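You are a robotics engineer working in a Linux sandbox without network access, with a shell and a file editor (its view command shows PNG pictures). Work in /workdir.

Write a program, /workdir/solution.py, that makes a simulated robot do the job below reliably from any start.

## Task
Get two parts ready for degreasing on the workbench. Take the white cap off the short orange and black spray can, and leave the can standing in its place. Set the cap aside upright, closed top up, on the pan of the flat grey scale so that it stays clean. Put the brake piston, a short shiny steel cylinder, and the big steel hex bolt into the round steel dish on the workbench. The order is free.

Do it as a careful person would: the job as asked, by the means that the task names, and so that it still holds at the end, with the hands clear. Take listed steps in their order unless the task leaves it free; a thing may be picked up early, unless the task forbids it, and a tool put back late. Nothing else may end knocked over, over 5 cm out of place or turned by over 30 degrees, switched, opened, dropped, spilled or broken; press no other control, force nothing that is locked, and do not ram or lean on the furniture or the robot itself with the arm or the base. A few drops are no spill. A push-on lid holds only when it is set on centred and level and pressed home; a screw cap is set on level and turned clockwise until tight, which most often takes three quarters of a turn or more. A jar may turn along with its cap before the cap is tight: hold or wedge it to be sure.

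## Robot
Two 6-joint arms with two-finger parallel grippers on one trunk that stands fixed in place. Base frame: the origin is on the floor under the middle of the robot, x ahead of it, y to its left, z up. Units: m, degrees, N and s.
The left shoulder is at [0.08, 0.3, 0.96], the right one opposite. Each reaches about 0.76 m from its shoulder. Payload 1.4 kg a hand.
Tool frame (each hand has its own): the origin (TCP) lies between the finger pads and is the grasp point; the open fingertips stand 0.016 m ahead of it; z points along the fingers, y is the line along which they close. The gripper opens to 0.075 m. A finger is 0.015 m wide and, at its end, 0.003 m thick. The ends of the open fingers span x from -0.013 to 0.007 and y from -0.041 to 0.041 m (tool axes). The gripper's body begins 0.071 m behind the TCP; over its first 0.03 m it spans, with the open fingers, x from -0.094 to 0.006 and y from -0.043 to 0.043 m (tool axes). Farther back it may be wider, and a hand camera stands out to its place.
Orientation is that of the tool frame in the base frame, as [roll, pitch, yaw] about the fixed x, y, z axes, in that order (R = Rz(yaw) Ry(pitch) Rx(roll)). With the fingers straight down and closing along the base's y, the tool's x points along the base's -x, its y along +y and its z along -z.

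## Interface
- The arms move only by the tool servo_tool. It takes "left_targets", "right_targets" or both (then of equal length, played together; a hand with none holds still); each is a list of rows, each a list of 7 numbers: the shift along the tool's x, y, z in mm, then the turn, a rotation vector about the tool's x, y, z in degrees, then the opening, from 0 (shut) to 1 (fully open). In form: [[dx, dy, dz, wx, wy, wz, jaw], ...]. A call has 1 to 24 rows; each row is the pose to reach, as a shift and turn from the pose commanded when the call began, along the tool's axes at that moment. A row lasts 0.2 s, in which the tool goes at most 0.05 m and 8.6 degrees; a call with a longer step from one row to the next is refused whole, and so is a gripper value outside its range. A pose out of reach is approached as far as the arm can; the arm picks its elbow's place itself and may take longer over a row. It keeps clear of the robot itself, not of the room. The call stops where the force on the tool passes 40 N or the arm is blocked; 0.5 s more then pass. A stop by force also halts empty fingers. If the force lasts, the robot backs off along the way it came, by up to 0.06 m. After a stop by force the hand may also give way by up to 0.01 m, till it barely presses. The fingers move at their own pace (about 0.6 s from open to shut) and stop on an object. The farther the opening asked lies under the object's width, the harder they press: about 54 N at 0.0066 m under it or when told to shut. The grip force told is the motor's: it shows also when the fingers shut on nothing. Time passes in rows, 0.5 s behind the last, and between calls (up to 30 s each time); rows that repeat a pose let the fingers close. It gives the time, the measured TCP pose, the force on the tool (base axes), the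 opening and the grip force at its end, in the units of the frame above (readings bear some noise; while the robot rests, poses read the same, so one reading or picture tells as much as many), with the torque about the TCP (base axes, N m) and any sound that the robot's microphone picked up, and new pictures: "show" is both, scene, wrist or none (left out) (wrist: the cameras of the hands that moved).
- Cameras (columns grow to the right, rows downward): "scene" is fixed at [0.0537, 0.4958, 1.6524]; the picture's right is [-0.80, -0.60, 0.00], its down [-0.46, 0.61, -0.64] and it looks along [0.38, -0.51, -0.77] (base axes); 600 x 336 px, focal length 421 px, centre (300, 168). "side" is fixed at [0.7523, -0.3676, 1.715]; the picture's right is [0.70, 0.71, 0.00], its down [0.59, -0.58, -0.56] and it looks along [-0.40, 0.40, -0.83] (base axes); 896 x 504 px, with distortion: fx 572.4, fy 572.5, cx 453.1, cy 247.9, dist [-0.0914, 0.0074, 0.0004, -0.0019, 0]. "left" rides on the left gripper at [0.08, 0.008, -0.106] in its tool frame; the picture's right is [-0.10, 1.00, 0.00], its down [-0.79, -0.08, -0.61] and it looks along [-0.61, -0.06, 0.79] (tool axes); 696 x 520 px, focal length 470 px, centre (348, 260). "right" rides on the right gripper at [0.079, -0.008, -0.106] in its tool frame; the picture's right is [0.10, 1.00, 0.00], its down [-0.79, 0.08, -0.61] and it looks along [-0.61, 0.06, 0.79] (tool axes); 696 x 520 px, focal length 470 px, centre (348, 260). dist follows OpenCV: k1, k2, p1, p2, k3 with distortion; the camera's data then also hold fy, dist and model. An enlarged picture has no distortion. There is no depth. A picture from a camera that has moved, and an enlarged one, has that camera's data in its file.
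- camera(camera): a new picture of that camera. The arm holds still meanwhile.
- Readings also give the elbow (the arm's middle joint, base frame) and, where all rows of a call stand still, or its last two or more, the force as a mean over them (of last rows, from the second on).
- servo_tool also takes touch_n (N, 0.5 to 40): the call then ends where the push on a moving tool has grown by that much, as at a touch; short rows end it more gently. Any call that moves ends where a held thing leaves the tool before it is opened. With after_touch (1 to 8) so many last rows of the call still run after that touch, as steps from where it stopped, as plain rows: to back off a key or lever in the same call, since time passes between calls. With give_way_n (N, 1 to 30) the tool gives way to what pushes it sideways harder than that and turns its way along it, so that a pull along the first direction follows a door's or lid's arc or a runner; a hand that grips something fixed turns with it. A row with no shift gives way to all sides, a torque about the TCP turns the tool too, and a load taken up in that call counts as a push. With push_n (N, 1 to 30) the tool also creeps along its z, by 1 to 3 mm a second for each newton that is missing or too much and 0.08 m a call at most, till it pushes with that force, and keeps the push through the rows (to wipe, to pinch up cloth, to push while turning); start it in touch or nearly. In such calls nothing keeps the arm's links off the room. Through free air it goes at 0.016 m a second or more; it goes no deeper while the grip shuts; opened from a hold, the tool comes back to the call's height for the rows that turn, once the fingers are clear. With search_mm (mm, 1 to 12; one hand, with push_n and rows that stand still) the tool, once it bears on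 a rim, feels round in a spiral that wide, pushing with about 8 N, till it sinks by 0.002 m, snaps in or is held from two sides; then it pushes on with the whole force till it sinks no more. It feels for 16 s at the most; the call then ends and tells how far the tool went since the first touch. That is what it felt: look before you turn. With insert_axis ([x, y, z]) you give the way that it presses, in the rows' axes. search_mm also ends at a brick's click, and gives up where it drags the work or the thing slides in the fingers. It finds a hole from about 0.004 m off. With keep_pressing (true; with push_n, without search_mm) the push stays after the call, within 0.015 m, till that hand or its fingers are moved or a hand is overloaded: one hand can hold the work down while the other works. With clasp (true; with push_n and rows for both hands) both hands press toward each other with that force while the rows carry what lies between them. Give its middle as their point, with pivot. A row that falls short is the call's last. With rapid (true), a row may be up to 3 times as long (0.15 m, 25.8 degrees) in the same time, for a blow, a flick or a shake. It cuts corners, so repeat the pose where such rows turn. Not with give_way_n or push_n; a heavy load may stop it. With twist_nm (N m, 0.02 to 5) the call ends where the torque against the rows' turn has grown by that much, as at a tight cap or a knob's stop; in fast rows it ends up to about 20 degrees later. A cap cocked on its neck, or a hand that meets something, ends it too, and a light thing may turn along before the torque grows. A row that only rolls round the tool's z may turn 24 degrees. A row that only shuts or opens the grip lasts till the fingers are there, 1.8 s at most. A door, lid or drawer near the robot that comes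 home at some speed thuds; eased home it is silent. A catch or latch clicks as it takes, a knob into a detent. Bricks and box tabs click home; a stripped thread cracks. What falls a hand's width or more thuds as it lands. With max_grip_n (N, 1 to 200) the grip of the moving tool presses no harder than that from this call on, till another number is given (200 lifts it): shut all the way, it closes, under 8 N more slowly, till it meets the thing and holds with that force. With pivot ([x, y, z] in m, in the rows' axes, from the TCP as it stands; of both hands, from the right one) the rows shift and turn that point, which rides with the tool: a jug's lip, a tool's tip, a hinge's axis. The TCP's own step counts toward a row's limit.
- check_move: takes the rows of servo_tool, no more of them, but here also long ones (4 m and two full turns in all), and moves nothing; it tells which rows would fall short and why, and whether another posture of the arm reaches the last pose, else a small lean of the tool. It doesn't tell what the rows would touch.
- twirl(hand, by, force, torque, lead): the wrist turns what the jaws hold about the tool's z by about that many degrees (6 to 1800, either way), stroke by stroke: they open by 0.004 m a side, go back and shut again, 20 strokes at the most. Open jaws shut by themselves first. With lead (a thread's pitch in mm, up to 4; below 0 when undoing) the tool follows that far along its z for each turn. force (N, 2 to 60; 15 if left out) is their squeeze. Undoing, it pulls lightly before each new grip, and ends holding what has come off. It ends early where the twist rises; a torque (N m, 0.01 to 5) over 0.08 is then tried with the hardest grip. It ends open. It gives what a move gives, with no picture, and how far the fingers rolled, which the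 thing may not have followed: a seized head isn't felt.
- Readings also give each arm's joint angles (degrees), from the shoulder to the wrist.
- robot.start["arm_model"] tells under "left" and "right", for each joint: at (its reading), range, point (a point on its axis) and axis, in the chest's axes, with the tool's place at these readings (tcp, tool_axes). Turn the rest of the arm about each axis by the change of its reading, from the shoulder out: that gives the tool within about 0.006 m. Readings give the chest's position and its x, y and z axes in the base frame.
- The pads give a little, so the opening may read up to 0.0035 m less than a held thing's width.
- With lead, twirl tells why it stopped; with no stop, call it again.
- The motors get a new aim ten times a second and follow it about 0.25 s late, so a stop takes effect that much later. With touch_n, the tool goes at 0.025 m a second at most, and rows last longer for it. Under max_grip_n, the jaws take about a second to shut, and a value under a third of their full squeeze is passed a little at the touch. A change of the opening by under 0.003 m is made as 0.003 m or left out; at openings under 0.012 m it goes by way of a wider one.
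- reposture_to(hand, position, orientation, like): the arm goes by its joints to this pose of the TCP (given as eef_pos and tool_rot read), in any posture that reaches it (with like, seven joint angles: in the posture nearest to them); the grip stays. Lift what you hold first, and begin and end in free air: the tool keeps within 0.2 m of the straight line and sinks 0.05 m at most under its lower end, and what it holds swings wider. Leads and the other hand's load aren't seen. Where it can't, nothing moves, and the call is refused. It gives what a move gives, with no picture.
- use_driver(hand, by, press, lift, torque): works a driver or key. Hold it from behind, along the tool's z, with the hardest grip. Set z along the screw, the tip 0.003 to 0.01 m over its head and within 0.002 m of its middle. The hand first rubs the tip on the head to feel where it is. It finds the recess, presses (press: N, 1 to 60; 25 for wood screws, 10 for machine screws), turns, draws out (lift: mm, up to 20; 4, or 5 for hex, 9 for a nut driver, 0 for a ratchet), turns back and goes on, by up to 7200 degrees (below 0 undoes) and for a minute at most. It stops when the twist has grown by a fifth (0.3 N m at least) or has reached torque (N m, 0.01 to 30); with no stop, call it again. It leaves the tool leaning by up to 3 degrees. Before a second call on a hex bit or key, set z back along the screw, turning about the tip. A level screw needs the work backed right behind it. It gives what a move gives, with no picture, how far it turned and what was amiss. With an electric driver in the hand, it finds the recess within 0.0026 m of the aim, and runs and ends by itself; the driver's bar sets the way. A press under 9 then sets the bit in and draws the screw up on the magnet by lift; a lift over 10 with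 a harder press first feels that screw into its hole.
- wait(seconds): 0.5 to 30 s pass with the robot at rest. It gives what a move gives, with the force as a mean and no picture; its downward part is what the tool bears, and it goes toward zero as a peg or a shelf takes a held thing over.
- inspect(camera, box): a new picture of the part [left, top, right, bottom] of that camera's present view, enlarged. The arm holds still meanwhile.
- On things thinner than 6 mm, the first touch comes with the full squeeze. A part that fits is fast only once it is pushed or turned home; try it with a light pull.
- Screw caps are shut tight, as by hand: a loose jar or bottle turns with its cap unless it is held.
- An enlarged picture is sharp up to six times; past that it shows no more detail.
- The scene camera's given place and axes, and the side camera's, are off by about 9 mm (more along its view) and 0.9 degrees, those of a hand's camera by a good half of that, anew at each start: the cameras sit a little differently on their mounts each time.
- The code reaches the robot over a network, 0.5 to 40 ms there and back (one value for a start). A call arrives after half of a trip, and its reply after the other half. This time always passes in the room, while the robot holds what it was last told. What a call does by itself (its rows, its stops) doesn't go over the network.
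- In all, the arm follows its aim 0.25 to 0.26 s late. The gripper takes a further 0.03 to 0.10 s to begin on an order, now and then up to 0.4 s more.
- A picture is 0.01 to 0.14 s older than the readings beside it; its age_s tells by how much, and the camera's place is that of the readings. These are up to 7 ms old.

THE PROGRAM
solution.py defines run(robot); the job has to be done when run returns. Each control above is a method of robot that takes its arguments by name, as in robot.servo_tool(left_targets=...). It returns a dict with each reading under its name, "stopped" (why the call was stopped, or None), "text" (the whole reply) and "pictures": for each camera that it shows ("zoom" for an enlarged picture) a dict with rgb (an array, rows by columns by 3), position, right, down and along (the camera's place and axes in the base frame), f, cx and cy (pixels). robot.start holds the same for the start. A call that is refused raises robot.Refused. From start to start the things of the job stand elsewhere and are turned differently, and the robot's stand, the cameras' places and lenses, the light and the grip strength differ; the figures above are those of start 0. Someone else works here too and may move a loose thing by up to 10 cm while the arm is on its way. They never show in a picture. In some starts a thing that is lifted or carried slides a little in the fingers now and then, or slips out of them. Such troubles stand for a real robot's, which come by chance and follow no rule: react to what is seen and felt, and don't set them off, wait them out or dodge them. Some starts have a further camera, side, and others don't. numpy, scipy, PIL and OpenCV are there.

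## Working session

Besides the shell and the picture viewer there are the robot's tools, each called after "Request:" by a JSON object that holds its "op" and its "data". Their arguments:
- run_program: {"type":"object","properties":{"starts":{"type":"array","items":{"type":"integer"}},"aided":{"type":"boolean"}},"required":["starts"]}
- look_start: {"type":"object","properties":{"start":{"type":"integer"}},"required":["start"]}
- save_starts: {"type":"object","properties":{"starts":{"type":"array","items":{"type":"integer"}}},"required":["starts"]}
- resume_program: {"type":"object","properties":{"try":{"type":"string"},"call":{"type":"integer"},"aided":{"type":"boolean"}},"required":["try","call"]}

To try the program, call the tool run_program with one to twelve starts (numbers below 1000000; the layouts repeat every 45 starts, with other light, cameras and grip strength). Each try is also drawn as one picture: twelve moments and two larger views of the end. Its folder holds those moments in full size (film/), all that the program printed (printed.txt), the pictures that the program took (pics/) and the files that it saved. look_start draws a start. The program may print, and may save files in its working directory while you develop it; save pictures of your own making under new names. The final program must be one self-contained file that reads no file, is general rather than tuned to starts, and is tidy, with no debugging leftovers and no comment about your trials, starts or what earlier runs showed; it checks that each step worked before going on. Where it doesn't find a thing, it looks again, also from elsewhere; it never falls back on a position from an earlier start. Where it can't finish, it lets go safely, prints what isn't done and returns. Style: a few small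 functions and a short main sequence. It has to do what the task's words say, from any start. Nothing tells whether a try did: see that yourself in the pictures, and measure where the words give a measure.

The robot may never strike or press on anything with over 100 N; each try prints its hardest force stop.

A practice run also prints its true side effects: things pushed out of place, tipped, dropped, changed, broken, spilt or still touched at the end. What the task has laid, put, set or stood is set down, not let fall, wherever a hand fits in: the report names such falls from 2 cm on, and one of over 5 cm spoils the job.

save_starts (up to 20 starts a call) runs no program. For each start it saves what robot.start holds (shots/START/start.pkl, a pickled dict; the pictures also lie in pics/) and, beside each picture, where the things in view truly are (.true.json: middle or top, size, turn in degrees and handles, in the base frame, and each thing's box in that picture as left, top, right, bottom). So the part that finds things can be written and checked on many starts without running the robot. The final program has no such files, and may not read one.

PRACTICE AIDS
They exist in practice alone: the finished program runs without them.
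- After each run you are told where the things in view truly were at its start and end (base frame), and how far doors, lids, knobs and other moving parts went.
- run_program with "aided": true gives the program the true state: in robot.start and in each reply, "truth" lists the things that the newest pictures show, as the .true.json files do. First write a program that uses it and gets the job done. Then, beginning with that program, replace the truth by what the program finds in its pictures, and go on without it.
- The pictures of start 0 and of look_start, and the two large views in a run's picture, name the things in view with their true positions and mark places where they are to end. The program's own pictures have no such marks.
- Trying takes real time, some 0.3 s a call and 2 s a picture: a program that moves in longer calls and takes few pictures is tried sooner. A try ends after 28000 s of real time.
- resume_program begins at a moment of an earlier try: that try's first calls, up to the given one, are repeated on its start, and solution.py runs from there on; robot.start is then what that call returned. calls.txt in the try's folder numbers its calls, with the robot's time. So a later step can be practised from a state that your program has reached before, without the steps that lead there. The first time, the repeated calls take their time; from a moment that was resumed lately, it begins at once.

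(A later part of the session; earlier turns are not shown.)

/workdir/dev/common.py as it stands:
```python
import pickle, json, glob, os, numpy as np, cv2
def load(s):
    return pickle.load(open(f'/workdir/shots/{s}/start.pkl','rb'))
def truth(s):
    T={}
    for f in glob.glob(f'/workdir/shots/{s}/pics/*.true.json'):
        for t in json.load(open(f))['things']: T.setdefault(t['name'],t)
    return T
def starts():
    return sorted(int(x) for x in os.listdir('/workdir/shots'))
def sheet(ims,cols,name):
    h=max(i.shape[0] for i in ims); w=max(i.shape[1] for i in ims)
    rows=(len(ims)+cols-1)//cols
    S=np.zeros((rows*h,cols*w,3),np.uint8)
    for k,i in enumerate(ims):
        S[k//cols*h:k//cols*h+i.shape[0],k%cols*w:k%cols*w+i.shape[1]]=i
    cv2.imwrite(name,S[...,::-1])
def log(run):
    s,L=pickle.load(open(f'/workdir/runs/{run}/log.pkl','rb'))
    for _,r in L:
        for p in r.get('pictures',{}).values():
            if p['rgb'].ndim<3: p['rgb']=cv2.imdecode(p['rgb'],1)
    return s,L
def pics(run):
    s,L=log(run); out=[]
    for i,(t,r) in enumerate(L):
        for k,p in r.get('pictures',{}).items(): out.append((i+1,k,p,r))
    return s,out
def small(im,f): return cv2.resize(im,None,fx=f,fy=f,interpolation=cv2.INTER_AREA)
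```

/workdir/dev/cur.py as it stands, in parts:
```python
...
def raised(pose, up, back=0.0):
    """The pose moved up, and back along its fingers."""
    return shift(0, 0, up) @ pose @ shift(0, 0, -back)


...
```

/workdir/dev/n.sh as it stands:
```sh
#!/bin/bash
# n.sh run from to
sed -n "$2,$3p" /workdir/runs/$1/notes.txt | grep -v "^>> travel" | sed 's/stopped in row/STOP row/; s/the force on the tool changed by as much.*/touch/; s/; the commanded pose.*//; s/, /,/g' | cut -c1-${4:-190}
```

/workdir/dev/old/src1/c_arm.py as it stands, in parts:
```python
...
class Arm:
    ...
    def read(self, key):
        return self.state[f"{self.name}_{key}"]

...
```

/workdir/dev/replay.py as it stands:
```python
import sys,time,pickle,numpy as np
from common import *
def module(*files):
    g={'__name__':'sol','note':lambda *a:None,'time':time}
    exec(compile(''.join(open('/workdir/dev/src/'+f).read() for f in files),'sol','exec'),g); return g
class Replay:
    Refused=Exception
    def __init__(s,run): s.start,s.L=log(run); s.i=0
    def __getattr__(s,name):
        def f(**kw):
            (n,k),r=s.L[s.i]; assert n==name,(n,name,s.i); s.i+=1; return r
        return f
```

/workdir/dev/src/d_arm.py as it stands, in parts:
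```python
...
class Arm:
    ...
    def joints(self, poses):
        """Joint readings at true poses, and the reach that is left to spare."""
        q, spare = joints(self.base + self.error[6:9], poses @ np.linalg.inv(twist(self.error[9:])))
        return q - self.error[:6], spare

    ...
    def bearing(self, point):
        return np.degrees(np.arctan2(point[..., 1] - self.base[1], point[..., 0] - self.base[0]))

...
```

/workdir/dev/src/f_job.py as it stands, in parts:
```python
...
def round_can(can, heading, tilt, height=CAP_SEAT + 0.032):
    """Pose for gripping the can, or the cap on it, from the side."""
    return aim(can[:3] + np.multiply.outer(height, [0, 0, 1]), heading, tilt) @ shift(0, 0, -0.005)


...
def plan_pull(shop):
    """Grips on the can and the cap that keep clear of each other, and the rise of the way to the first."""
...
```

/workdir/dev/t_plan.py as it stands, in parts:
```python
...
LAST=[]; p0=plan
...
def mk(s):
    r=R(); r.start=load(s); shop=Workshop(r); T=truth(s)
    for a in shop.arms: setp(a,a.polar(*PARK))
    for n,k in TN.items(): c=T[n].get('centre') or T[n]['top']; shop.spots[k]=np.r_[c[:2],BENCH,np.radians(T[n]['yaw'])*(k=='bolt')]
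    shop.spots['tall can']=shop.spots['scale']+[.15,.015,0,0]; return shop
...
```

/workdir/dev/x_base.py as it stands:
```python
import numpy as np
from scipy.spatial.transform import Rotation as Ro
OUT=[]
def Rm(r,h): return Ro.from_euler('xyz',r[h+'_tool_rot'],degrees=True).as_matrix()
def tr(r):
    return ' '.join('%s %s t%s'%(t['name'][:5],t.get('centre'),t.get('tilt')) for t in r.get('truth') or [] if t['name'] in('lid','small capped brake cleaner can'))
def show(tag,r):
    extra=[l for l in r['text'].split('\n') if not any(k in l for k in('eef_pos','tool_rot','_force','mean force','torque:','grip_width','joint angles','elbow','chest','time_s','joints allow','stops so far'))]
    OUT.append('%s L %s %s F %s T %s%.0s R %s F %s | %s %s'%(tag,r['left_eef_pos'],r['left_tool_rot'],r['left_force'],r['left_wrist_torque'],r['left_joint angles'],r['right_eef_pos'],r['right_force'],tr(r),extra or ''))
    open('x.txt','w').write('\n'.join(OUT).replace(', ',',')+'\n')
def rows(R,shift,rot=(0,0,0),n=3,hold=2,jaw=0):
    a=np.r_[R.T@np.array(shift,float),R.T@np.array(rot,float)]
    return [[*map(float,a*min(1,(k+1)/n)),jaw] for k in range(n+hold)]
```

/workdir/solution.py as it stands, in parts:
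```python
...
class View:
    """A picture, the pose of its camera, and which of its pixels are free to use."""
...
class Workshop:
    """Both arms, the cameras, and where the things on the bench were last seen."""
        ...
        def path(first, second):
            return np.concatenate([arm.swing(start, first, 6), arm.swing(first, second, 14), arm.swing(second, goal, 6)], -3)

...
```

View /workdir/runs/023_start7/film.png

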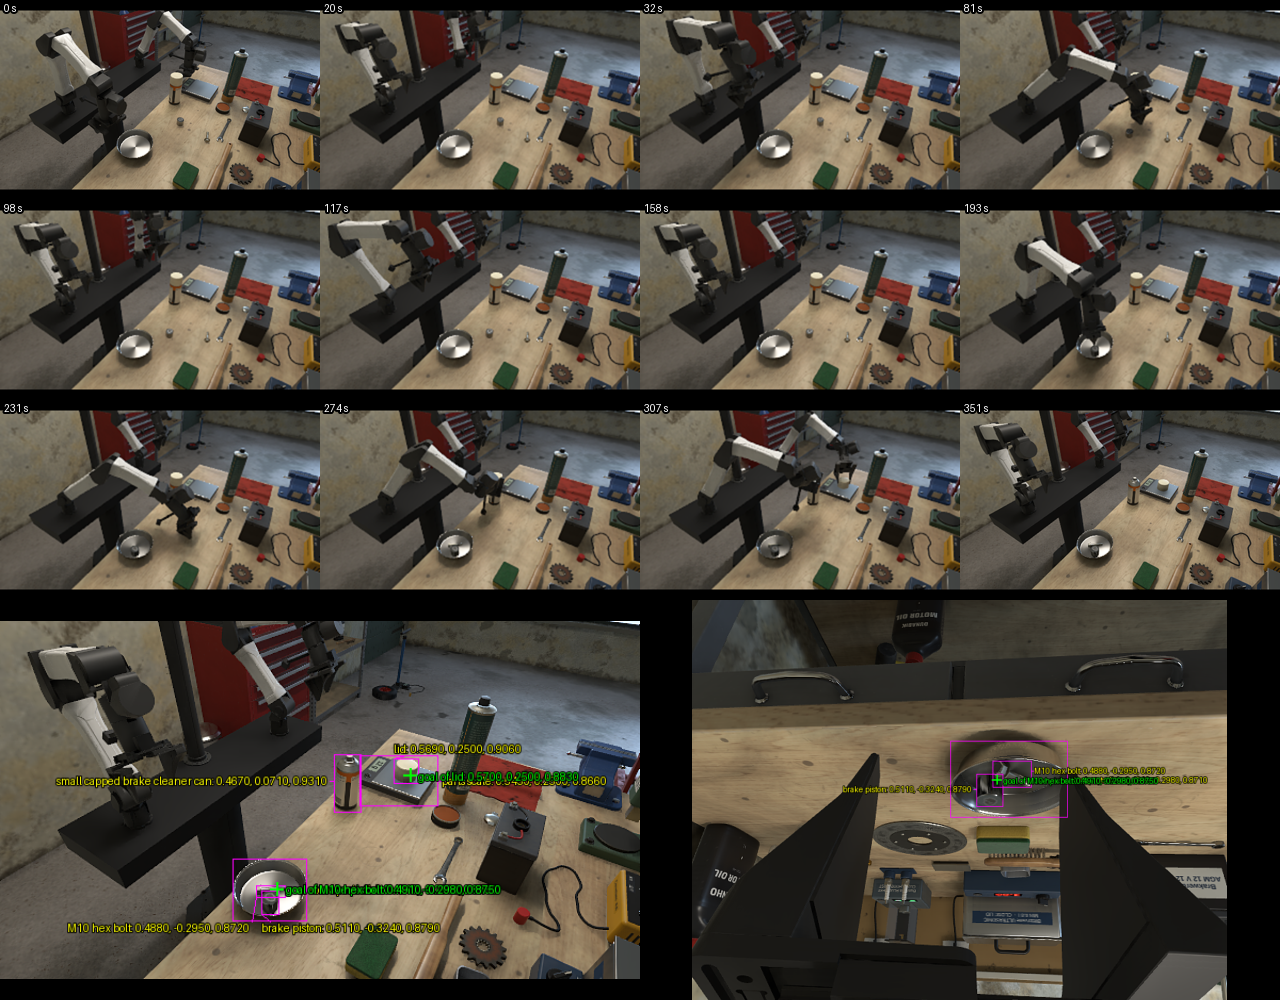

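```bash
cd /workdir/dev; ./n.sh 023_start7 54 69 170; grep -c TRUE ../runs/015_start*/notes.txt; for r in 015_start1 015_start2 015_start3 015_start4 015_start5 015_start6 015_start7 015_start8 023_start1 023_start2 023_start3; do echo $r; grep -n "TROUBLE" ../runs/$r/notes.txt | cut -c1-120; done
```

```text
>> fetch  piston
refine (can (0.6662 [0.4733,0.0812,0.85,0.0]) moved [-3.9,3.6,0.0,0.0] sight 0.9363) [38 0.1s]
refine (dish (0.7558 [0.4916,-0.298,0.85,0.0]) moved [-1.7,0.3,0.0,0.0] sight 1.0) [39 0.1s]
plan (plan_pick [24.81,34.1665,-25.3218,0.0301,-0.0119] [1.0,0.83,2.73,0.99,5.44,1.04,2.29,1.08]) [39 6.7s]
   #40 74.3 r 2 r [0.0,0.0,0.0,0.0,0.0,0.0,0.9]  -> (0.2172 -0.3286 1.0392) F (-0.1 2.4 -0.2) w 0.064  
   #41 78.5 r 18 r [-219.5,313.9,221.5,-17.9,-8.5,-33.3,0.9]  -> (0.5566 -0.0746 0.9361) F (-4.5 -2.4 -0.8) w 0.064  
refine (piston (0.7262 [0.5835,-0.0607,0.85,0.0]) moved [0.4,-0.7,0.0,0.0] sight 1.809) [43 0.3s]
   #44 80.6 r 4 r [2.3,4.2,52.6,-0.1,-0.7,-0.0,0.9]  -> (0.579 -0.0593 0.8916) F (-6.7 -3.6 -1.2) w 0.064  
      TRUE piston [0.574,-0.154,0.865] yaw 108.0 tilt 0
   #45 81.8 r 3 r [6.9,0.1,18.7,0.2,0.1,0.3,0.9]  -> (0.5856 -0.0558 0.8732) F (-6.9 -4.0 0.1) w 0.064  
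   #46 83.1 r 2 r [0.0,0.0,0.0,0.0,0.0,0.0,0.0] {'max_grip_n': 200} -> (0.5867 -0.0553 0.8738) F (-3.2 -3.3 -0.1) w 0.0  
!! TROUBLE in fetch the fingers shut beside the piston
   #47 84.1 l 2 r [0.0,0.0,0.0,0.0,0.0,0.0,1.0]  -> (0.2192 0.3256 1.0395) F (0.6 -0.6 0.8) w 0.075  
   #48 85.4 r 4 r [-28.4,-0.9,-41.1,-0.0,0.0,0.0,0.0]  -> (0.5858 -0.055 0.9156) F (-2.2 -2.0 -2.7) w 0.0  
   #49 86.8 r 2 r [0.0,0.0,0.0,0.0,0.0,0.0,1.0]  -> (0.5858 -0.055 0.9179) F (0.8 -0.2 1.0) w 0.0748  
../runs/015_start1/notes.txt:65
../runs/015_start2/notes.txt:49
../runs/015_start3/notes.txt:39
../runs/015_start4/notes.txt:35
../runs/015_start5/notes.txt:24
../runs/015_start6/notes.txt:29
../runs/015_start7/notes.txt:29
../runs/015_start8/notes.txt:23
015_start1
102:!! TROUBLE in pick_up the fingers shut beside the bolt
268:!! TROUBLE in pick_up the fingers shut beside the bolt
015_start2
015_start3
64:!! TROUBLE in pick_up the fingers shut beside the piston
124:!! TROUBLE in pick_up the fingers shut beside the bolt
015_start4
76:!! TROUBLE in travel the right hand was stopped: stopped in row 4 (right hand): the held thing left the tool; the com
234:!! TROUBLE in travel the right hand was stopped: stopped in row 5 (right hand): the held thing left the tool; the co
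015_start5
015_start6
015_start7
118:!! TROUBLE in pick_up the fingers shut beside the bolt
245:!! TROUBLE in pick_up the fingers shut beside the bolt
303:!! TROUBLE in pick_up the fingers shut beside the bolt
360:!! TROUBLE in pick_up the fingers shut beside the bolt
015_start8
65:!! TROUBLE in pick_up the right hand was stopped: stopped in row 5 (right hand): the held thing left the tool; the co
126:!! TROUBLE in pick_up the fingers shut beside the bolt
023_start1
69:!! TROUBLE in fetch the right hand was stopped: stopped in row 1 (right hand): the held thing left the tool; the comm
023_start2
023_start3
```

```bash
cd /workdir/runs; for n in bolt piston dish scale can; do echo "== $n"; for r in 015_* 023_*; do echo -n "$r: "; grep "^refine ($n " $r/notes.txt | sed -E 's/^refine \([a-z]+ \(([0-9.-]{3,4})[0-9e-]* .*sight ([0-9.]{3}).*/\1\/\2/' | tr '\n' ' '; echo; done; done | cut -c1-200; grep -h "^search (bolt" 023_*/notes.txt | cut -c1-100;  sed -n 228,234p 015_start4/notes.txt | cut -c1-150
```

```text
== bolt
015_start1: 0.53/2.0 0.55/2.0 
015_start2: 0.53/1.3 
015_start3: 0.46/2.0 0.28/2.0 
015_start4: 0.44/1.8 
015_start5: 0.61/1.9 
015_start6: 0.51/2.0 
015_start7: 0.58/1.5 0.00/1.5 0.50/1.5 0.53/1.5 0.54/1.5 0.54/1.5 
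015_start8: 0.44/1.5 0.50/1.5 
023_start1: 0.58/2.0 
023_start2: 0.50/1.3 
023_start3: 0.53/2.0 
023_start7: 0.58/1.5 0.01/1.4 0.48/1.5 
== piston
015_start1: 0.66/2.0 
015_start2: 0.65/1.6 
015_start3: 0.59/1.9 0.66/2.0 
015_start4: 0.70/2.0 0.68/2.0 0.71/2.0 
015_start5: 0.77/2.0 
015_start6: 0.65/2.0 
015_start7: 0.69/1.8 
015_start8: 0.57/1.4 0.57/1.3 
023_start1: 0.66/2.0 0.64/2.0 
023_start2: 0.03/1.6 0.72/1.7 
023_start3: 0.05/2.0 0.71/2.0 
023_start7: 0.72/1.8 0.72/1.9 
== dish
015_start1: 0.77/1.0 0.75/1.0 0.75/1.6 0.74/0.8 0.77/1.0 0.78/1.0 0.79/1.0 
015_start2: 0.72/0.7 0.73/0.7 0.75/1.4 0.62/0.6 0.40/0.3 0.69/1.1 0.70/0.7 
015_start3: 0.72/1.0 0.74/1.0 0.73/1.0 0.15/0.8 0.74/1.0 0.82/1.5 0.75/0.9 0.67/0.5 0.75/1.0 
015_start4: 0.76/1.0 0.76/1.0 0.74/1.0 0.71/1.0 0.77/1.5 0.74/1.0 0.75/1.0 0.72/1.0 0.74/1.0 0.73/1.0 0.68/1.1 
015_start5: 0.73/1.0 0.74/1.0 0.75/1.6 0.73/0.9 0.75/1.0 0.75/1.3 0.76/1.0 
015_start6: 0.74/1.0 0.71/1.0 0.70/1.6 0.67/0.8 0.64/0.6 0.70/1.2 0.74/1.0 
015_start7: 0.78/1.0 0.73/1.0 0.82/1.7 0.74/0.9 0.72/1.0 0.74/1.0 0.75/1.0 0.78/1.0 0.78/1.0 
015_start8: 0.75/1.0 0.75/1.0 0.75/1.0 0.72/1.0 0.72/1.0 0.74/1.5 0.62/0.7 0.74/1.0 0.71/1.4 
023_start1: 0.75/1.0 0.78/1.0 0.77/1.0 0.82/1.5 0.74/0.8 0.68/0.6 0.72/1.2 0.77/1.0 0.72/0.8 
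023_start2: 0.72/0.7 0.71/0.5 0.75/0.7 0.77/1.3 0.62/0.5 0.46/0.2 0.64/1.3 0.76/1.4 0.71/0.7 0.0/0.0 
023_start3: 0.73/1.0 0.72/1.0 0.72/1.0 0.78/1.5 0.69/0.7 0.50/0.2 0.73/0.9 0.74/1.0 0.67/0.7 
023_start7: 0.75/1.0 0.78/1.0 0.74/1.0 0.79/1.2 0.73/0.7 0.69/1.0 0.72/1.0 0.77/1.8 0.78/1.0 0.72/1.0 
== scale
015_start1: 
015_start2: 0.76/1.0 
015_start3: 0.64/0.8 
015_start4: 0.75/0.8 
015_start5: 0.63/0.9 
015_start6: 0.75/0.7 
015_start7: 0.73/0.6 
015_start8: 0.64/0.4 
023_start1: 0.73/0.7 
023_start2: 0.62/0.7 
023_start3: 0.57/0.6 
023_start7: 0.62/0.8 
== can
015_start1: 0.76/1.0 0.74/1.0 0.77/1.0 0.78/1.0 
015_start2: 0.77/1.0 0.78/1.0 0.78/1.0 0.78/1.0 0.78/1.0 
015_start3: 0.76/1.0 0.75/1.0 0.74/1.0 0.76/1.0 0.72/1.0 0.74/1.0 0.75/1.0 
015_start4: 0.59/1.0 0.66/0.9 0.58/1.0 0.59/1.0 0.59/1.0 0.65/0.9 0.62/0.9 0.61/1.0 0.67/0.7 
015_start5: 0.66/1.0 0.70/1.0 0.66/1.0 0.69/1.0 0.67/1.0 
015_start6: 0.77/1.0 0.76/1.0 0.77/1.0 0.78/1.0 0.78/1.0 
015_start7: 0.64/0.9 0.0/0.0 0.67/0.9 0.59/0.4 0.65/0.9 0.37/0.3 0.69/0.9 0.69/0.9 
015_start8: 0.70/1.0 0.67/1.0 0.68/1.0 0.64/0.7 0.72/0.7 0.71/1.0 0.69/0.5 
023_start1: 0.77/1.0 0.76/1.0 0.77/1.0 0.75/1.0 0.68/0.8 0.77/1.0 0.70/0.6 
023_start2: 0.77/1.0 0.77/1.0 0.75/1.0 0.78/1.0 0.78/1.0 0.78/1.0 0.67/0.5 
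023_start3: 0.72/1.0 0.76/1.0 0.70/1.0 0.75/1.0 0.76/1.0 0.74/1.0 0.68/1.0 
023_start7: 0.66/0.9 0.65/0.9 0.0/0.0 0.67/0.9 0.61/0.6 0.0/0.0 0.65/0.9 0.44/0.5 
search (bolt 11 (0.1342 [0.5015, -0.2183, 0.864, 1.0305])) [37 8.8s]
search (bolt 11 (0.4692 [0.66, -0.1297, 0.85, 4.1421])) [37 12.5s]
search (bolt 11 (0.1265 [0.5031, -0.2202, 0.864, 1.0372])) [83 7.9s]
search (bolt 11 (0.4759 [0.6608, -0.1295, 0.85, 4.1388])) [83 10.8s]
search (bolt 11 (0.1178 [0.526, -0.2726, 0.864, 1.3961])) [37 7.4s]
search (bolt 11 (0.3885 [0.6595, -0.0105, 0.85, 3.996])) [37 63.9s]
search (bolt 11 (0.1292 [0.5581, -0.2516, 0.864, 3.4705])) [37 7.7s]
search (bolt 11 (0.475 [0.644, -0.21, 0.85, 4.8738])) [37 11.4s]
search (bolt 11 (0.1277 [0.5307, -0.2811, 0.864, 3.8994])) [37 7.5s]
search (bolt 11 (0.4484 [0.7273, -0.072, 0.85, 1.9483])) [37 12.7s]
search (bolt 11 (0.1304 [0.5401, -0.3165, 0.864, 0.5717])) [81 7.7s]
search (bolt 11 (0.4528 [0.7273, -0.0708, 0.85, 1.965])) [81 11.6s]
search (bolt 2 (0.5912 [0.656, -0.096, 0.85, 1.8383])) [117 0.6s]
refine (dish (0.7235 [0.5307, -0.2692, 0.85, 0.0]) moved [0.2, 1.0, 0.0, 0.0] sight 1.0) [162 0.1s]
plan (over_dish [68.479, 0.0122, 0.0288] [1.0, 1.3, 1.04]) [162 1.2s]
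>> travel  right
minimise (travel [0.0257, 0.0192, 0.0225, 0.0]) [162 1.0s]
   #163 251.5 r 12 r [98.2,-167.3,-132.3,-25.6,-2.1,-29.8,0.0]  -> (0.5757 -0.051 0.9408) F (-9.0 -4.2 -2.4) w 0.0 stopped in row 5 (right hand): the 
      TRUE piston [0.572, 0.005, 0.865] yaw -133.0 tilt 0
!! TROUBLE in travel the right hand was stopped: stopped in row 5 (right hand): the held thing left the tool; the commanded pose is now the measured o
```

```bash
cd /workdir/dev; cat > snap.py <<'E'
# snap.py run call[,call..] : state of the Workshop after these calls -> snaps/<run>_<call>.pkl (replays the run's own solution)
from replay import *
run=sys.argv[1]; calls=[int(c) for c in sys.argv[2].split(',')]
src=open(f'/workdir/runs/{run}/solution.py').read() if os.path.exists(f'/workdir/runs/{run}/solution.py') else open(sys.argv[3]).read()
g={'__name__':'sol'}; exec(src.split('# ---- development only')[0],g)
SH=[]; W=g['Workshop']; i0=W.__init__
def init(s,r): SH.append(s); i0(s,r)
W.__init__=init
class Done(BaseException): pass
class R(Replay):
    class Refused(Exception): pass
    def __getattr__(s,name):
        f0=Replay.__getattr__(s,name)
        def f(**kw):
            if s.i in calls:
                sh=SH[0]; e=sh.eyes
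                st=dict(start=s.start,spots=sh.spots,arms=[{k:v for k,v in a.__dict__.items() if k not in('robot','readings')} for a in sh.arms],
                        eye=e.error,ref=(e.reference.rgb,e.reference.lens,e.reference.pose),pattern=e.pattern,samples=[e.samples[a] for a in sh.arms])
                os.makedirs('snaps',exist_ok=True); pickle.dump(st,open(f'snaps/{run}_{s.i}.pkl','wb'))
                if s.i==max(calls): raise Done
            return f0(**kw)
        return f
try: g['run'](R(run))
except Done: print('ok')
E
cat > src/y_snap.py <<'E'


def restore(robot,name):
    import pickle
    st=pickle.load(open(f'/workdir/dev/snaps/{name}.pkl','rb')); now=robot.start; robot.start=st['start']
    shop=Workshop(robot); shop.left.readings.update(now); shop.spots=st['spots']; e=shop.eyes
    for a,d,s in zip(shop.arms,st['arms'],st['samples']): a.__dict__.update(d); e.samples[a]=s
    rgb,lens,pose=st['ref']; e.reference=View({'rgb':rgb,'f':lens[0,0],'cx':lens[0,2]+.5,'cy':lens[1,2]+.5},pose); e.pattern=st['pattern']; e.error=st['eye']
    return shop
E
ls ../runs/023_start7; cp ../solution.py old/sol023.py; grep -n "work_off" -A4 ../runs/023_start2/notes.txt | cut -c1-160; time python snap.py 023_start7 158,169,172 old/sol023.py
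```

```text
calls.txt
film
film.png
log.pkl
notes.txt
pics
printed.txt
solution.py
192:>> work_off 
193-   #134 215.2 l 11 r [-22.8,-0.4,-9.7,-11.0,-0.3,-4.8,0.0]  -> (0.5325 0.0171 1.0205) F (5.0 -1.3 0.9) w 0.0645  
194-      TRUE can [0.531, 0.02, 0.931] yaw 43.0 tilt 1
195-      TRUE cap [0.532, 0.02, 1.003] yaw 52.0 tilt 1
196-   #135 218.0 l 11 r [-22.7,-1.3,-10.9,10.8,0.4,5.2,0.0]  -> (0.532 0.0162 1.0684) F (-7.9 1.2 -2.8) w 0.0645  (heard: pop)
the fingers shut beside the pistonTraceback (most recent call last):
  File "/workdir/dev/snap.py", line 23, in <module>
    try: g['run'](R(run))
         ~~~~~~~~^^^^^^^^
  File "<string>", line 1079, in run
  File "<string>", line 922, in deliver
  File "<string>", line 697, in travel
  File "<string>", line 524, in reach
  File "<string>", line 512, in move
  File "<string>", line 518, in send
  File "/workdir/dev/snap.py", line 21, in f
    return f0(**kw)
  File "/workdir/dev/replay.py", line 11, in f
    (n,k),r=s.L[s.i]; assert n==name,(n,name,s.i); s.i+=1; return r
                             ^^^^^^^
AssertionError: ('camera', 'servo_tool', 96)

real	1m14.139s
user	1m16.685s
sys	0m4.858s
```

```bash
cd /workdir/dev; for s in 1 2 3; do n=$(grep -n "work_off" ../runs/023_start$s/notes.txt | head -1 | cut -d: -f1); m=$(grep -n "deliver  cap" ../runs/023_start$s/notes.txt | head -1 | cut -d: -f1);  grep "plan_pull" ../runs/023_start$s/notes.txt; grep "max_grip_n': 200" -A1 ../runs/023_start$s/notes.txt | tail -2 | cut -c1-150; ./n.sh 023_start$s $((n-1)) $m 150 | grep -v "TRUE cap"; done
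```

```text
plan (plan_pull [79.3619, 81.7447, 0.094, -53.515, 66.0, 0.0434] [0.47, 2.07, 0.57, 0.97, 4.23, 0.91]) [135 10.0s]
   #152 245.9 r 2 r [0.0,0.0,0.0,0.0,0.0,0.0,0.0] {'max_grip_n': 200} -> (0.5848 -0.0088 0.9616) F (-3.9 -0.4 0.8) w 0.0653  
>> close_in  left [-53.515, 66.0]
   #167 260.0 l 2 r [0.0,0.0,0.0,0.0,0.0,0.0,0.0] {'max_grip_n': 45} -> (0.5991 -0.0046 1.0191) F (3.4 -1.4 0.1) w 0.064  
>> work_off 
   #168 262.7 l 11 r [-22.9,0.3,-10.0,-10.9,-0.2,-5.0,0.0]  -> (0.596 -0.0034 1.0204) F (6.9 -2.7 -1.2) w 0.064  
      TRUE can [0.595,0.0,0.931] yaw -82.0 tilt 1
   #169 265.4 l 11 r [-22.1,-1.0,-11.7,10.6,0.2,5.5,0.0]  -> (0.5939 0.0068 1.0242) F (-8.0 1.8 -11.5) w 0.064  
      TRUE can [0.591,0.009,0.935] yaw -81.0 tilt 1
   #170 268.1 l 11 r [-21.4,0.2,-12.9,-10.2,-0.2,-6.3,0.0]  -> (0.5885 0.0057 1.0276) F (6.1 -2.2 -8.6) w 0.064  
      TRUE can [0.586,0.01,0.936] yaw -79.0 tilt 2
   #171 270.9 l 11 r [-20.6,-1.2,-14.1,9.9,0.2,6.7,0.0]  -> (0.5902 0.0004 1.108) F (5.6 -2.7 1.1) w 0.064  (heard: pop)
      TRUE can [0.593,0.003,0.933] yaw -82.0 tilt 3
   #172 272.2 l 4 r [22.2,4.0,20.5,0.2,-1.8,0.0,0.0]  -> (0.5988 -0.0057 1.0953) F (6.2 -2.4 2.4) w 0.064  
   #173 273.1 l 2 r [15.5,0.4,5.0,0.4,1.7,-1.4,0.0]  -> (0.5982 -0.0044 1.0849) F (4.8 -3.4 3.0) w 0.064  
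>> back_out right 0.0434
   #174 275.0 r 2 r [0.0,0.0,0.0,0.0,0.0,0.0,1.0]  -> (0.5787 -0.004 0.9633) F (0.2 -0.6 -0.1) w 0.0749  
      TRUE can [0.592,-0.002,0.931] yaw -82.0 tilt 0
   #175 278.2 r 13 r [-44.3,-2.3,-71.9,1.3,12.1,0.2,1.0]  -> (0.5726 -0.0724 0.9997) F (-1.8 -0.2 -1.5) w 0.0749  
>> deliver  cap
plan (plan_pull [67.8474, 83.0031, 0.0995, -73.3818, 66.0, 0.0682] [0.46, 2.27, 0.7, 1.72, 4.8, 1.38]) [98 12.8s]
   #117 196.4 r 2 r [0.0,0.0,0.0,0.0,0.0,0.0,0.0] {'max_grip_n': 200} -> (0.5343 0.0134 0.949) F (0.8 1.2 -1.3) w 0.065  
>> close_in  left [-73.3818, 66.0]
   #133 212.5 l 2 r [0.0,0.0,0.0,0.0,0.0,0.0,0.0] {'max_grip_n': 45} -> (0.5323 0.0177 1.0192) F (-7.2 3.0 -0.3) w 0.0645  
>> work_off 
   #134 215.2 l 11 r [-22.8,-0.4,-9.7,-11.0,-0.3,-4.8,0.0]  -> (0.5325 0.0171 1.0205) F (5.0 -1.3 0.9) w 0.0645  
      TRUE can [0.531,0.02,0.931] yaw 43.0 tilt 1
   #135 218.0 l 11 r [-22.7,-1.3,-10.9,10.8,0.4,5.2,0.0]  -> (0.532 0.0162 1.0684) F (-7.9 1.2 -2.8) w 0.0645  (heard: pop)
   #136 218.9 l 2 r [-9.4,0.3,-5.6,0.7,0.1,-0.2,0.0]  -> (0.5323 0.0175 1.0782) F (-6.0 0.2 -3.7) w 0.0645  
>> back_out right 0.0682
   #137 220.1 r 2 r [0.0,0.0,0.0,0.0,0.0,0.0,1.0]  -> (0.5325 0.0133 0.9498) F (-0.7 -0.1 -1.4) w 0.075  
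   #138 224.2 r 18 r [-69.1,0.8,-76.3,-0.4,18.9,0.4,1.0]  -> (0.5074 -0.0479 1.0254) F (0.2 0.2 -1.7) w 0.075  
      TRUE can [0.529,0.017,0.931] yaw 50.0 tilt 0
>> deliver  cap
plan (plan_pull [82.8677, 82.3488, 0.0937, -46.1348, 65.8984, 0.0388] [0.5, 2.16, 0.49, 0.83, 5.46, 0.7]) [92 11.8s]
   #104 167.4 r 2 r [0.0,0.0,0.0,0.0,0.0,0.0,0.0] {'max_grip_n': 200} -> (0.5985 -0.0225 0.9477) F (-3.7 -0.7 1.6) w 0.0654  
>> close_in  left [-46.1348, 65.8984]
   #119 182.7 l 2 r [0.0,0.0,0.0,0.0,0.0,0.0,0.0] {'max_grip_n': 45} -> (0.6068 -0.0249 1.0069) F (-6.2 4.0 -0.1) w 0.0642  
>> work_off 
   #120 185.4 l 11 r [-22.1,0.5,-11.8,-11.0,-0.0,-4.8,0.0]  -> (0.6043 -0.0247 1.0089) F (-0.1 0.6 -1.3) w 0.0642  
      TRUE can [0.597,-0.024,0.931] yaw 124.0 tilt 1
   #121 188.2 l 11 r [-22.1,-0.4,-11.9,10.8,-0.0,5.3,0.0]  -> (0.6028 -0.0167 1.0112) F (-7.5 3.0 -7.5) w 0.0639  
      TRUE can [0.593,-0.016,0.932] yaw 124.0 tilt 2
   #122 190.9 l 11 r [-20.8,0.4,-14.2,-10.4,-0.1,-6.1,0.0]  -> (0.5949 -0.0161 1.0149) F (-4.8 3.6 -10.5) w 0.0639  
      TRUE can [0.586,-0.014,0.935] yaw 126.0 tilt 3
   #123 193.8 l 11 r [-20.6,-0.6,-14.5,10.0,0.0,6.6,0.0]  -> (0.6005 -0.0193 1.086) F (4.5 -3.3 1.9) w 0.0639  (heard: pop)
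      TRUE can [0.593,-0.016,0.931] yaw 124.0 tilt 1
   #124 194.9 l 3 r [12.1,0.2,17.1,1.1,-3.1,-0.6,0.0]  -> (0.606 -0.0284 1.0788) F (-8.6 3.7 -4.5) w 0.0639  
>> back_out right 0.0388
   #125 195.9 r 2 r [0.0,0.0,0.0,0.0,0.0,0.0,1.0]  -> (0.5936 -0.0179 0.9463) F (1.6 0.8 1.0) w 0.075  
   #126 199.1 r 13 r [-35.6,-2.3,-74.8,-0.6,11.8,-0.2,1.0]  -> (0.5862 -0.0862 0.9876) F (1.2 1.2 -1.1) w 0.075  
>> deliver  cap
```

```bash
cd /workdir/dev; cat > x1.py <<'E'
PRE=10
def run(robot):
    r=robot.start; R=Rm(r,'right'); z=R[:,2]; b=-np.r_[z[:2],0]/np.hypot(*z[:2])
    def sh(t,r):
        c=[t for t in r.get('truth') or [] if t['name'].startswith('small')]
        OUT.append('%s %s %s F %s %s'%(t,r['right_eef_pos'],r['right_joint angles'],r['right_force'],[(t['centre'],t['yaw'],t.get('tilt')) for t in c])); open('x.txt','w').write('\n'.join(OUT)+'\n')
    sh('0',r)
    if PRE: sh('pre',robot.servo_tool(right_targets=rows(R,b*PRE,n=3,hold=0),show='scene'))
    sh('open',robot.servo_tool(right_targets=[[0,0,0,0,0,0,1]]*2,show='scene'))
    for k in range(5): sh('b',robot.servo_tool(right_targets=rows(R,b*7+[0,0,3],n=2,hold=0,jaw=1),show='scene'))
E
cat x_base.py x1.py > ../solution.py
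```

```text
(no output)
```

Request:
{"op": "resume_program", "data": {"try": "023_start7", "call": 172, "aided": true}}

```text
start 7: the program ran to its end; ended at 301 s after 7 calls; force stops 0; side effects: lubricant can/cap is still touched; picture: runs/024_start7/film.png
truly, at the start (base frame, m): small capped brake cleaner can middle [0.474, 0.077, 0.931], turned -166.0 degrees; lid middle [0.474, 0.077, 1.003], turned -166.0 degrees; scale pan top [0.57, 0.25, 0.883], turned -90.0 degrees; brake piston middle [0.581, -0.06, 0.865], turned 103.0 degrees; steel parts dish middle [0.491, -0.298, 0.871], turned 31.0 degrees; M10 hex bolt middle [0.726, -0.071, 0.858], turned 107.0 degrees; scale tare key middle [0.47, 0.197, 0.879], slid to -0.0 (shut 0.0, open 0.002); parts scale middle [0.545, 0.25, 0.866], turned -90.0 degrees; brake cleaner can middle [0.72, 0.265, 0.996], turned -90.0 degrees; copper paste tin middle [0.725, 0.16, 0.863], turned -90.0 degrees; left workbench drawer middle [0.725, 0.289, 0.724], slid to 0.0 (shut 0.0, open 0.685); bench can spray button middle [0.72, 0.265, 1.153], slid to -0.0 (shut 0.0, open 0.003); sponge middle [0.73, -0.305, 0.866]; red workshop rag middle [0.8, 0.454, 0.855], its own corners [[0.67, 0.579, 0.853], [0.672, 0.332, 0.855], [0.929, 0.333, 0.853], [0.93, 0.58, 0.854]], 97% lying open; radiator cap middle [0.835, 0.23, 0.856], turned -90.0 degrees
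truly, at the end (base frame, m): small capped brake cleaner can middle [0.464, 0.077, 0.931], turned -161.0 degrees; lid middle [0.472, 0.077, 1.064], turned -166.0 degrees; scale pan top [0.57, 0.25, 0.883], turned -90.0 degrees; brake piston middle [0.511, -0.324, 0.879], turned 49.0 degrees; steel parts dish middle [0.491, -0.298, 0.871], turned 31.0 degrees; M10 hex bolt middle [0.488, -0.295, 0.872], turned 42.0 degrees; scale tare key middle [0.47, 0.197, 0.879], slid to -0.0 (shut 0.0, open 0.002); parts scale middle [0.545, 0.25, 0.866], turned -90.0 degrees; copper paste tin middle [0.725, 0.16, 0.863], turned -90.0 degrees; spanner middle [0.78, 0.02, 0.854], turned -90.0 degrees; brake cleaner can middle [0.72, 0.265, 0.996], turned -90.0 degrees; bench can spray button middle [0.72, 0.265, 1.153], slid to -0.0 (shut 0.0, open 0.003); middle workbench drawer middle [0.725, -0.15, 0.724], slid to 0.0 (shut 0.0, open 0.685); motorcycle battery middle [0.89, 0.07, 0.921], turned -90.0 degrees; left workbench drawer middle [0.725, 0.289, 0.724], slid to 0.0 (shut 0.0, open 0.685); radiator cap middle [0.835, 0.23, 0.856], turned -90.0 degrees
truly, parts that move: scale tare key slides from 0 (shut) to 2 (open) mm: -0 at the start, -0 to -0 on the way, -0 at the end; left workbench drawer slides from 0 (shut) to 685 (open) mm: 0 at the start, 0 to 0 on the way, 0 at the end; bench can spray button slides from 0 (shut) to 3 (open) mm: -0 at the start, -0 to -0 on the way, -0 at the end; middle workbench drawer slides from 0 (shut) to 685 (open) mm: 0 at the start, 0 to 0 on the way, 0 at the end; right workbench drawer slides from 0 (shut) to 685 (open) mm: 0 at the start, 0 to 0 on the way, 0 at the end
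```

```bash
cd /workdir/dev; cat ../runs/024*/x.txt; sed -i 's/^PRE=10/PRE=0/' x1.py; cat x_base.py x1.py > ../solution.py
```

```text
0 [0.4682, 0.0766, 0.9431] [28.0, 38.8, 0.0, 90.6, -10.2, 25.4, -28.2] F [-2.6, -0.5, 0.0] [([0.464, 0.079, 0.932], -164.0, 1)]
pre [0.4686, 0.0738, 0.9431] [27.5, 38.7, 0.0, 90.9, -10.4, 24.3, -29.6] F [4.0, 4.0, 1.2] [([0.464, 0.077, 0.931], -163.0, 1)]
open [0.4712, 0.0685, 0.9379] [27.0, 38.7, 0.0, 91.8, -10.9, 25.1, -29.5] F [1.8, 2.1, -0.2] [([0.463, 0.078, 0.931], -163.0, 0)]
b [0.4733, 0.0616, 0.9353] [26.2, 38.6, 0.0, 91.9, -9.4, 24.8, -30.0] F [4.3, 2.8, -0.9] [([0.464, 0.078, 0.931], -163.0, 0)]
b [0.4739, 0.0556, 0.9357] [25.6, 38.1, 0.0, 92.2, -8.2, 24.4, -30.9] F [4.5, 3.0, -3.5] [([0.464, 0.077, 0.931], -162.0, 0)]
b [0.4766, 0.0464, 0.9399] [24.5, 37.2, 0.0, 92.5, -6.7, 24.0, -32.1] F [4.2, 3.5, -1.7] [([0.464, 0.077, 0.931], -161.0, 0)]
b [0.477, 0.0401, 0.9441] [23.8, 36.3, 0.0, 92.7, -5.2, 23.4, -33.1] F [3.3, 3.6, -1.6] [([0.464, 0.077, 0.931], -161.0, 0)]
b [0.4772, 0.0334, 0.9466] [23.0, 35.7, 0.0, 92.8, -3.4, 22.8, -34.3] F [8.4, 3.5, -1.1] [([0.464, 0.077, 0.931], -161.0, 0)]
```

Request:
{"op": "resume_program", "data": {"try": "023_start7", "call": 172, "aided": true}}

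```text
start 7: the program ran to its end; ended at 300 s after 6 calls; force stops 0; side effects: lubricant can/cap is still touched; picture: runs/025_start7/film.png
truly, at the start (base frame, m): small capped brake cleaner can middle [0.474, 0.077, 0.931], turned -166.0 degrees; lid middle [0.474, 0.077, 1.003], turned -166.0 degrees; scale pan top [0.57, 0.25, 0.883], turned -90.0 degrees; brake piston middle [0.581, -0.06, 0.865], turned 103.0 degrees; steel parts dish middle [0.491, -0.298, 0.871], turned 31.0 degrees; M10 hex bolt middle [0.726, -0.071, 0.858], turned 107.0 degrees; scale tare key middle [0.47, 0.197, 0.879], slid to -0.0 (shut 0.0, open 0.002); parts scale middle [0.545, 0.25, 0.866], turned -90.0 degrees; brake cleaner can middle [0.72, 0.265, 0.996], turned -90.0 degrees; copper paste tin middle [0.725, 0.16, 0.863], turned -90.0 degrees; left workbench drawer middle [0.725, 0.289, 0.724], slid to 0.0 (shut 0.0, open 0.685); bench can spray button middle [0.72, 0.265, 1.153], slid to -0.0 (shut 0.0, open 0.003); sponge middle [0.73, -0.305, 0.866]; red workshop rag middle [0.8, 0.454, 0.855], its own corners [[0.67, 0.579, 0.853], [0.672, 0.332, 0.855], [0.929, 0.333, 0.853], [0.93, 0.58, 0.854]], 97% lying open; radiator cap middle [0.835, 0.23, 0.856], turned -90.0 degrees
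truly, at the end (base frame, m): small capped brake cleaner can middle [0.463, 0.077, 0.931], turned -159.0 degrees; lid middle [0.472, 0.077, 1.064], turned -166.0 degrees; scale pan top [0.57, 0.25, 0.883], turned -90.0 degrees; brake piston middle [0.511, -0.324, 0.879], turned 49.0 degrees; steel parts dish middle [0.491, -0.298, 0.871], turned 31.0 degrees; M10 hex bolt middle [0.488, -0.295, 0.872], turned 42.0 degrees; scale tare key middle [0.47, 0.197, 0.879], slid to -0.0 (shut 0.0, open 0.002); parts scale middle [0.545, 0.25, 0.866], turned -90.0 degrees; copper paste tin middle [0.725, 0.16, 0.863], turned -90.0 degrees; brake cleaner can middle [0.72, 0.265, 0.996], turned -90.0 degrees; bench can spray button middle [0.72, 0.265, 1.153], slid to -0.0 (shut 0.0, open 0.003); spanner middle [0.78, 0.02, 0.854], turned -90.0 degrees; radiator cap middle [0.835, 0.23, 0.856], turned -90.0 degrees; motorcycle battery middle [0.89, 0.07, 0.921], turned -90.0 degrees; sponge middle [0.73, -0.305, 0.866]
truly, parts that move: scale tare key slides from 0 (shut) to 2 (open) mm: -0 at the start, -0 to -0 on the way, -0 at the end; left workbench drawer slides from 0 (shut) to 685 (open) mm: 0 at the start, 0 to 0 on the way, 0 at the end; bench can spray button slides from 0 (shut) to 3 (open) mm: -0 at the start, -0 to -0 on the way, -0 at the end
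```

```bash
cd /workdir/dev; cat ../runs/025*/x.txt
```

```text
0 [0.4682, 0.0766, 0.9431] [28.0, 38.8, 0.0, 90.6, -10.2, 25.4, -28.2] F [-2.6, -0.5, 0.0] [([0.464, 0.079, 0.932], -164.0, 1)]
open [0.4703, 0.0766, 0.9425] [28.0, 38.8, 0.0, 90.6, -10.2, 26.0, -28.7] F [-1.9, -0.6, 0.5] [([0.462, 0.08, 0.931], -164.0, 0)]
b [0.4713, 0.0717, 0.9403] [27.4, 38.7, 0.0, 90.7, -9.2, 25.6, -29.5] F [1.3, 2.3, 1.8] [([0.462, 0.079, 0.931], -164.0, 0)]
b [0.4718, 0.0649, 0.9379] [26.6, 38.6, 0.0, 91.2, -8.5, 24.9, -30.1] F [6.0, 4.4, -1.3] [([0.463, 0.079, 0.931], -163.0, 0)]
b [0.4727, 0.0581, 0.9386] [25.9, 38.1, 0.0, 91.4, -7.0, 24.5, -31.0] F [3.4, 2.0, -1.6] [([0.463, 0.078, 0.931], -161.0, 0)]
b [0.4741, 0.0509, 0.9412] [25.1, 37.4, 0.0, 91.6, -5.6, 23.9, -32.1] F [4.1, 2.5, -1.8] [([0.463, 0.077, 0.931], -159.0, 0)]
b [0.4766, 0.0432, 0.9467] [24.1, 36.4, 0.0, 91.8, -4.3, 23.6, -33.1] F [6.8, 3.2, -1.6] [([0.463, 0.077, 0.931], -159.0, 0)]
```

```bash
cd /workdir/dev; cat > t_lay.py <<'E'
from common import *
for s in range(30):
    T=truth(s); c=lambda n:np.array(T[n].get('centre') or T[n]['top'])[:2] if n in T else np.array([np.nan]*2)
    can=c('lid'); print(s,'can',can,'L%.3f R%.3f'%(np.hypot(*(can-[.06,.3])),np.hypot(*(can-[.06,-.3]))),'dish',c('steel parts dish'),'pan',c('scale pan'),'pis',c('brake piston'),'bolt',c('M10 hex bolt'),'R%.3f'%np.hypot(*(c('M10 hex bolt')-[.06,-.3])))
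E
python t_lay.py | sed 's/  */ /g'
```

```text
0 can [0.576 0.115] L0.548 R0.662 dish [ 0.436 -0.203] pan [0.52 0.3 ] pis [0.46 0.07] bolt [ 0.633 -0.09 ] R0.610
1 can [ 0.601 -0.002] L0.620 R0.618 dish [ 0.46 -0.225] pan [0.52 0.2 ] pis [ 0.401 -0.083] bolt [ 0.663 -0.135] R0.625
2 can [0.534 0.021] L0.550 R0.572 dish [ 0.508 -0.222] pan [0.52 0.3 ] pis [0.423 0.042] bolt [ 0.662 -0.007] R0.670
3 can [ 0.6 -0.024] L0.630 R0.606 dish [ 0.52 -0.265] pan [0.52 0.25] pis [0.394 0.023] bolt [ 0.649 -0.207] R0.596
4 can [0.487 0.115] L0.465 R0.595 dish [ 0.529 -0.265] pan [0.57 0.25] pis [ 0.612 -0.005] bolt [ 0.611 -0.087] R0.591
5 can [0.452 0.1 ] L0.440 R0.560 dish [ 0.41 -0.272] pan [0.47 0.25] pis [ 0.569 -0.06 ] bolt [ 0.446 -0.116] R0.428
6 can [0.479 0.067] L0.479 R0.557 dish [ 0.48 -0.264] pan [0.47 0.25] pis [ 0.337 -0.116] bolt [ 0.629 -0.131] R0.594
7 can [0.474 0.077] L0.470 R0.560 dish [ 0.491 -0.298] pan [0.57 0.25] pis [ 0.581 -0.06 ] bolt [ 0.726 -0.071] R0.704
8 can [0.526 0.035] L0.536 R0.574 dish [ 0.456 -0.306] pan [0.47 0.25] pis [ 0.502 -0.133] bolt [ 0.645 -0.119] R0.612
9 can [0.466 0.049] L0.477 R0.535 dish [ 0.454 -0.228] pan [0.52 0.3 ] pis [ 0.578 -0.106] bolt [ 0.538 -0.048] R0.540
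10 can [0.49 0.118] L0.467 R0.600 dish [ 0.532 -0.215] pan [0.57 0.25] pis [ 0.627 -0.032] bolt [ 0.744 -0.132] R0.704
11 can [ 0.423 -0.044] L0.500 R0.444 dish [ 0.487 -0.213] pan [0.47 0.25] pis [0.365 0.047] bolt [ 0.524 -0.062] R0.521
12 can [ 0.538 -0.069] L0.604 R0.531 dish [ 0.456 -0.247] pan [0.47 0.25] pis [ 0.356 -0.107] bolt [ 0.653 -0.146] R0.613
13 can [0.554 0.058] L0.550 R0.610 dish [ 0.441 -0.287] pan [0.52 0.2 ] pis [ 0.482 -0.05 ] bolt [ 0.635 -0.132] R0.599
14 can [ 0.441 -0.065] L0.528 R0.448 dish [ 0.424 -0.305] pan [0.47 0.2 ] pis [0.408 0.025] bolt [ 0.631 -0.271] R0.572
15 can [0.554 0.055] L0.551 R0.608 dish [ 0.511 -0.255] pan [0.52 0.3 ] pis [ 0.395 -0.011] bolt [ 0.586 -0.027] R0.593
16 can [0.586 0.044] L0.585 R0.628 dish [ 0.494 -0.232] pan [0.47 0.25] pis [ 0.528 -0.075] bolt [ 0.6 -0.043] R0.598
17 can [0.693 0.114] L0.660 R0.756 dish [ 0.528 -0.219] pan [0.62 0.3 ] pis [0.555 0.123] bolt [ 0.721 -0.027] R0.715
18 can [0.471 0.056] L0.478 R0.544 dish [ 0.45 -0.241] pan [0.52 0.3 ] pis [ 0.418 -0.056] bolt [ 0.594 -0.09 ] R0.574
19 can [0.553 0.008] L0.573 R0.581 dish [ 0.415 -0.235] pan [0.47 0.2 ] pis [0.426 0.028] bolt [ 0.57 -0.101] R0.547
20 can [0.531 0.102] L0.511 R0.619 dish [ 0.596 -0.086] pan [0.52 0.3 ] pis [ 0.428 -0.115] bolt [0.659 0.04 ] R0.689
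21 can [0.499 0.047] L0.507 R0.560 dish [ 0.412 -0.231] pan [0.47 0.3 ] pis [ 0.4 -0.096] bolt [ 0.611 -0.089] R0.590
22 can [0.598 0.056] L0.591 R0.645 dish [ 0.469 -0.194] pan [0.52 0.25] pis [0.482 0.035] bolt [ 0.636 -0.224] R0.581
23 can [0.559 0.097] L0.539 R0.638 dish [ 0.705 -0.218] pan [0.67 0.25] pis [ 0.532 -0.137] bolt [ 0.689 -0.082] R0.666
24 can [ 0.574 -0.023] L0.607 R0.584 dish [ 0.375 -0.227] pan [0.47 0.3 ] pis [ 0.365 -0.048] bolt [ 0.642 -0.144] R0.603
25 can [0.54 0.056] L0.538 R0.598 dish [ 0.457 -0.29 ] pan [0.47 0.25] pis [0.357 0.046] bolt [ 0.5 -0.111] R0.479
26 can [0.437 0.041] L0.457 R0.508 dish [ 0.421 -0.279] pan [0.52 0.25] pis [ 0.588 -0.027] bolt [ 0.679 -0.134] R0.641
27 can [ 0.478 -0.038] L0.538 R0.493 dish [ 0.429 -0.297] pan [0.47 0.2 ] pis [ 0.406 -0.139] bolt [ 0.622 -0.19 ] R0.573
28 can [0.649 0.025] L0.650 R0.673 dish [ 0.475 -0.245] pan [0.52 0.3 ] pis [0.413 0.03 ] bolt [ 0.659 -0.147] R0.618
29 can [0.532 0.229] L0.477 R0.709 dish [ 0.539 -0.191] pan [0.52 0.4 ] pis [0.446 0.191] bolt [ 0.618 -0.059] R0.608
```

```bash
cd /workdir/dev; cat > t17.py <<'E'
from t_plan import *
for s in (17,28,29,12,3):
    shop=mk(s); del shop.spots['piston'],shop.spots['bolt']
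    try: plan_pull(shop)
    except Trouble: pass
    v=LAST[0]; c=shop.spots['can']; print(s,v[0]-shop.right.bearing(c),v[1:3],v[3]-shop.left.bearing(c),v[4:],LAST[1])
    hold=round_can(c,*v[:3]); pull=round_can(c,*v[3:5])
    for a,p in ((shop.right,hold),(shop.left,pull),(shop.left,raised(pull,.06))): q,sp=a.joints(p); print('  ',np.degrees(q).round(),round(sp,3))
E
python t17.py
```

```text
17 26.632909416669705 [90.75  0.1 ] -29.38278300750825 [66.    0.04] [ 0.28  0.99 -0.03  0.04  0.99 -0.25]
   [ 26.  82.   9.  -2. -34.   1.] 0.002
   [-9. 52. 29. 37. 33. 17.] 0.017
   [-9. 61.  0. 58. 33. 17.] -0.01
28 46.743381144238526 [86.31  0.1 ] -12.026231150535526 [65.98  0.02] [0.31 0.99 0.43 0.89 0.99 0.47]
   [ 17.  62.  43.  -8. -59.  -6.] 0.036
   [-22.  42.  49.  24.  14.   6.] 0.047
   [-22.  44.  31.  39.  14.   6.] 0.019
29 27.98290458622278 [82.84  0.1 ] -55.21566660330894 [62.44  0.01] [0.47 0.99 0.65 0.9  0.99 0.99]
   [ 40.  61.  43.  -6. -35.  -5.] 0.036
   [ 6. 23. 69. 55. 57. 52.] 0.091
   [ 6. 25. 54. 69. 57. 52.] 0.055
12 7.371447310337 [86.54  0.1 ] -43.013857790290714 [66.    0.05] [0.44 0.99 0.31 0.99 0.99 0.21]
   [ 22.  24. 116. -46. -11.  -1.] 0.241
   [-27.  43.  44.  40.  47.  29.] 0.037
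   [-27.  48.  21.  58.  47.  29.] 0.009
3 51.713905412777535 [81.89  0.1 ] -15.243787842073555 [65.87  0.05] [0.39 0.99 0.61 0.93 0.99 0.83]
   [ 13.  49.  64.  -3. -65. -18.] 0.078
   [-27.  37.  57.  22.  18.   8.] 0.062
   [-27.  38.  41.  36.  18.   8.] 0.033
```

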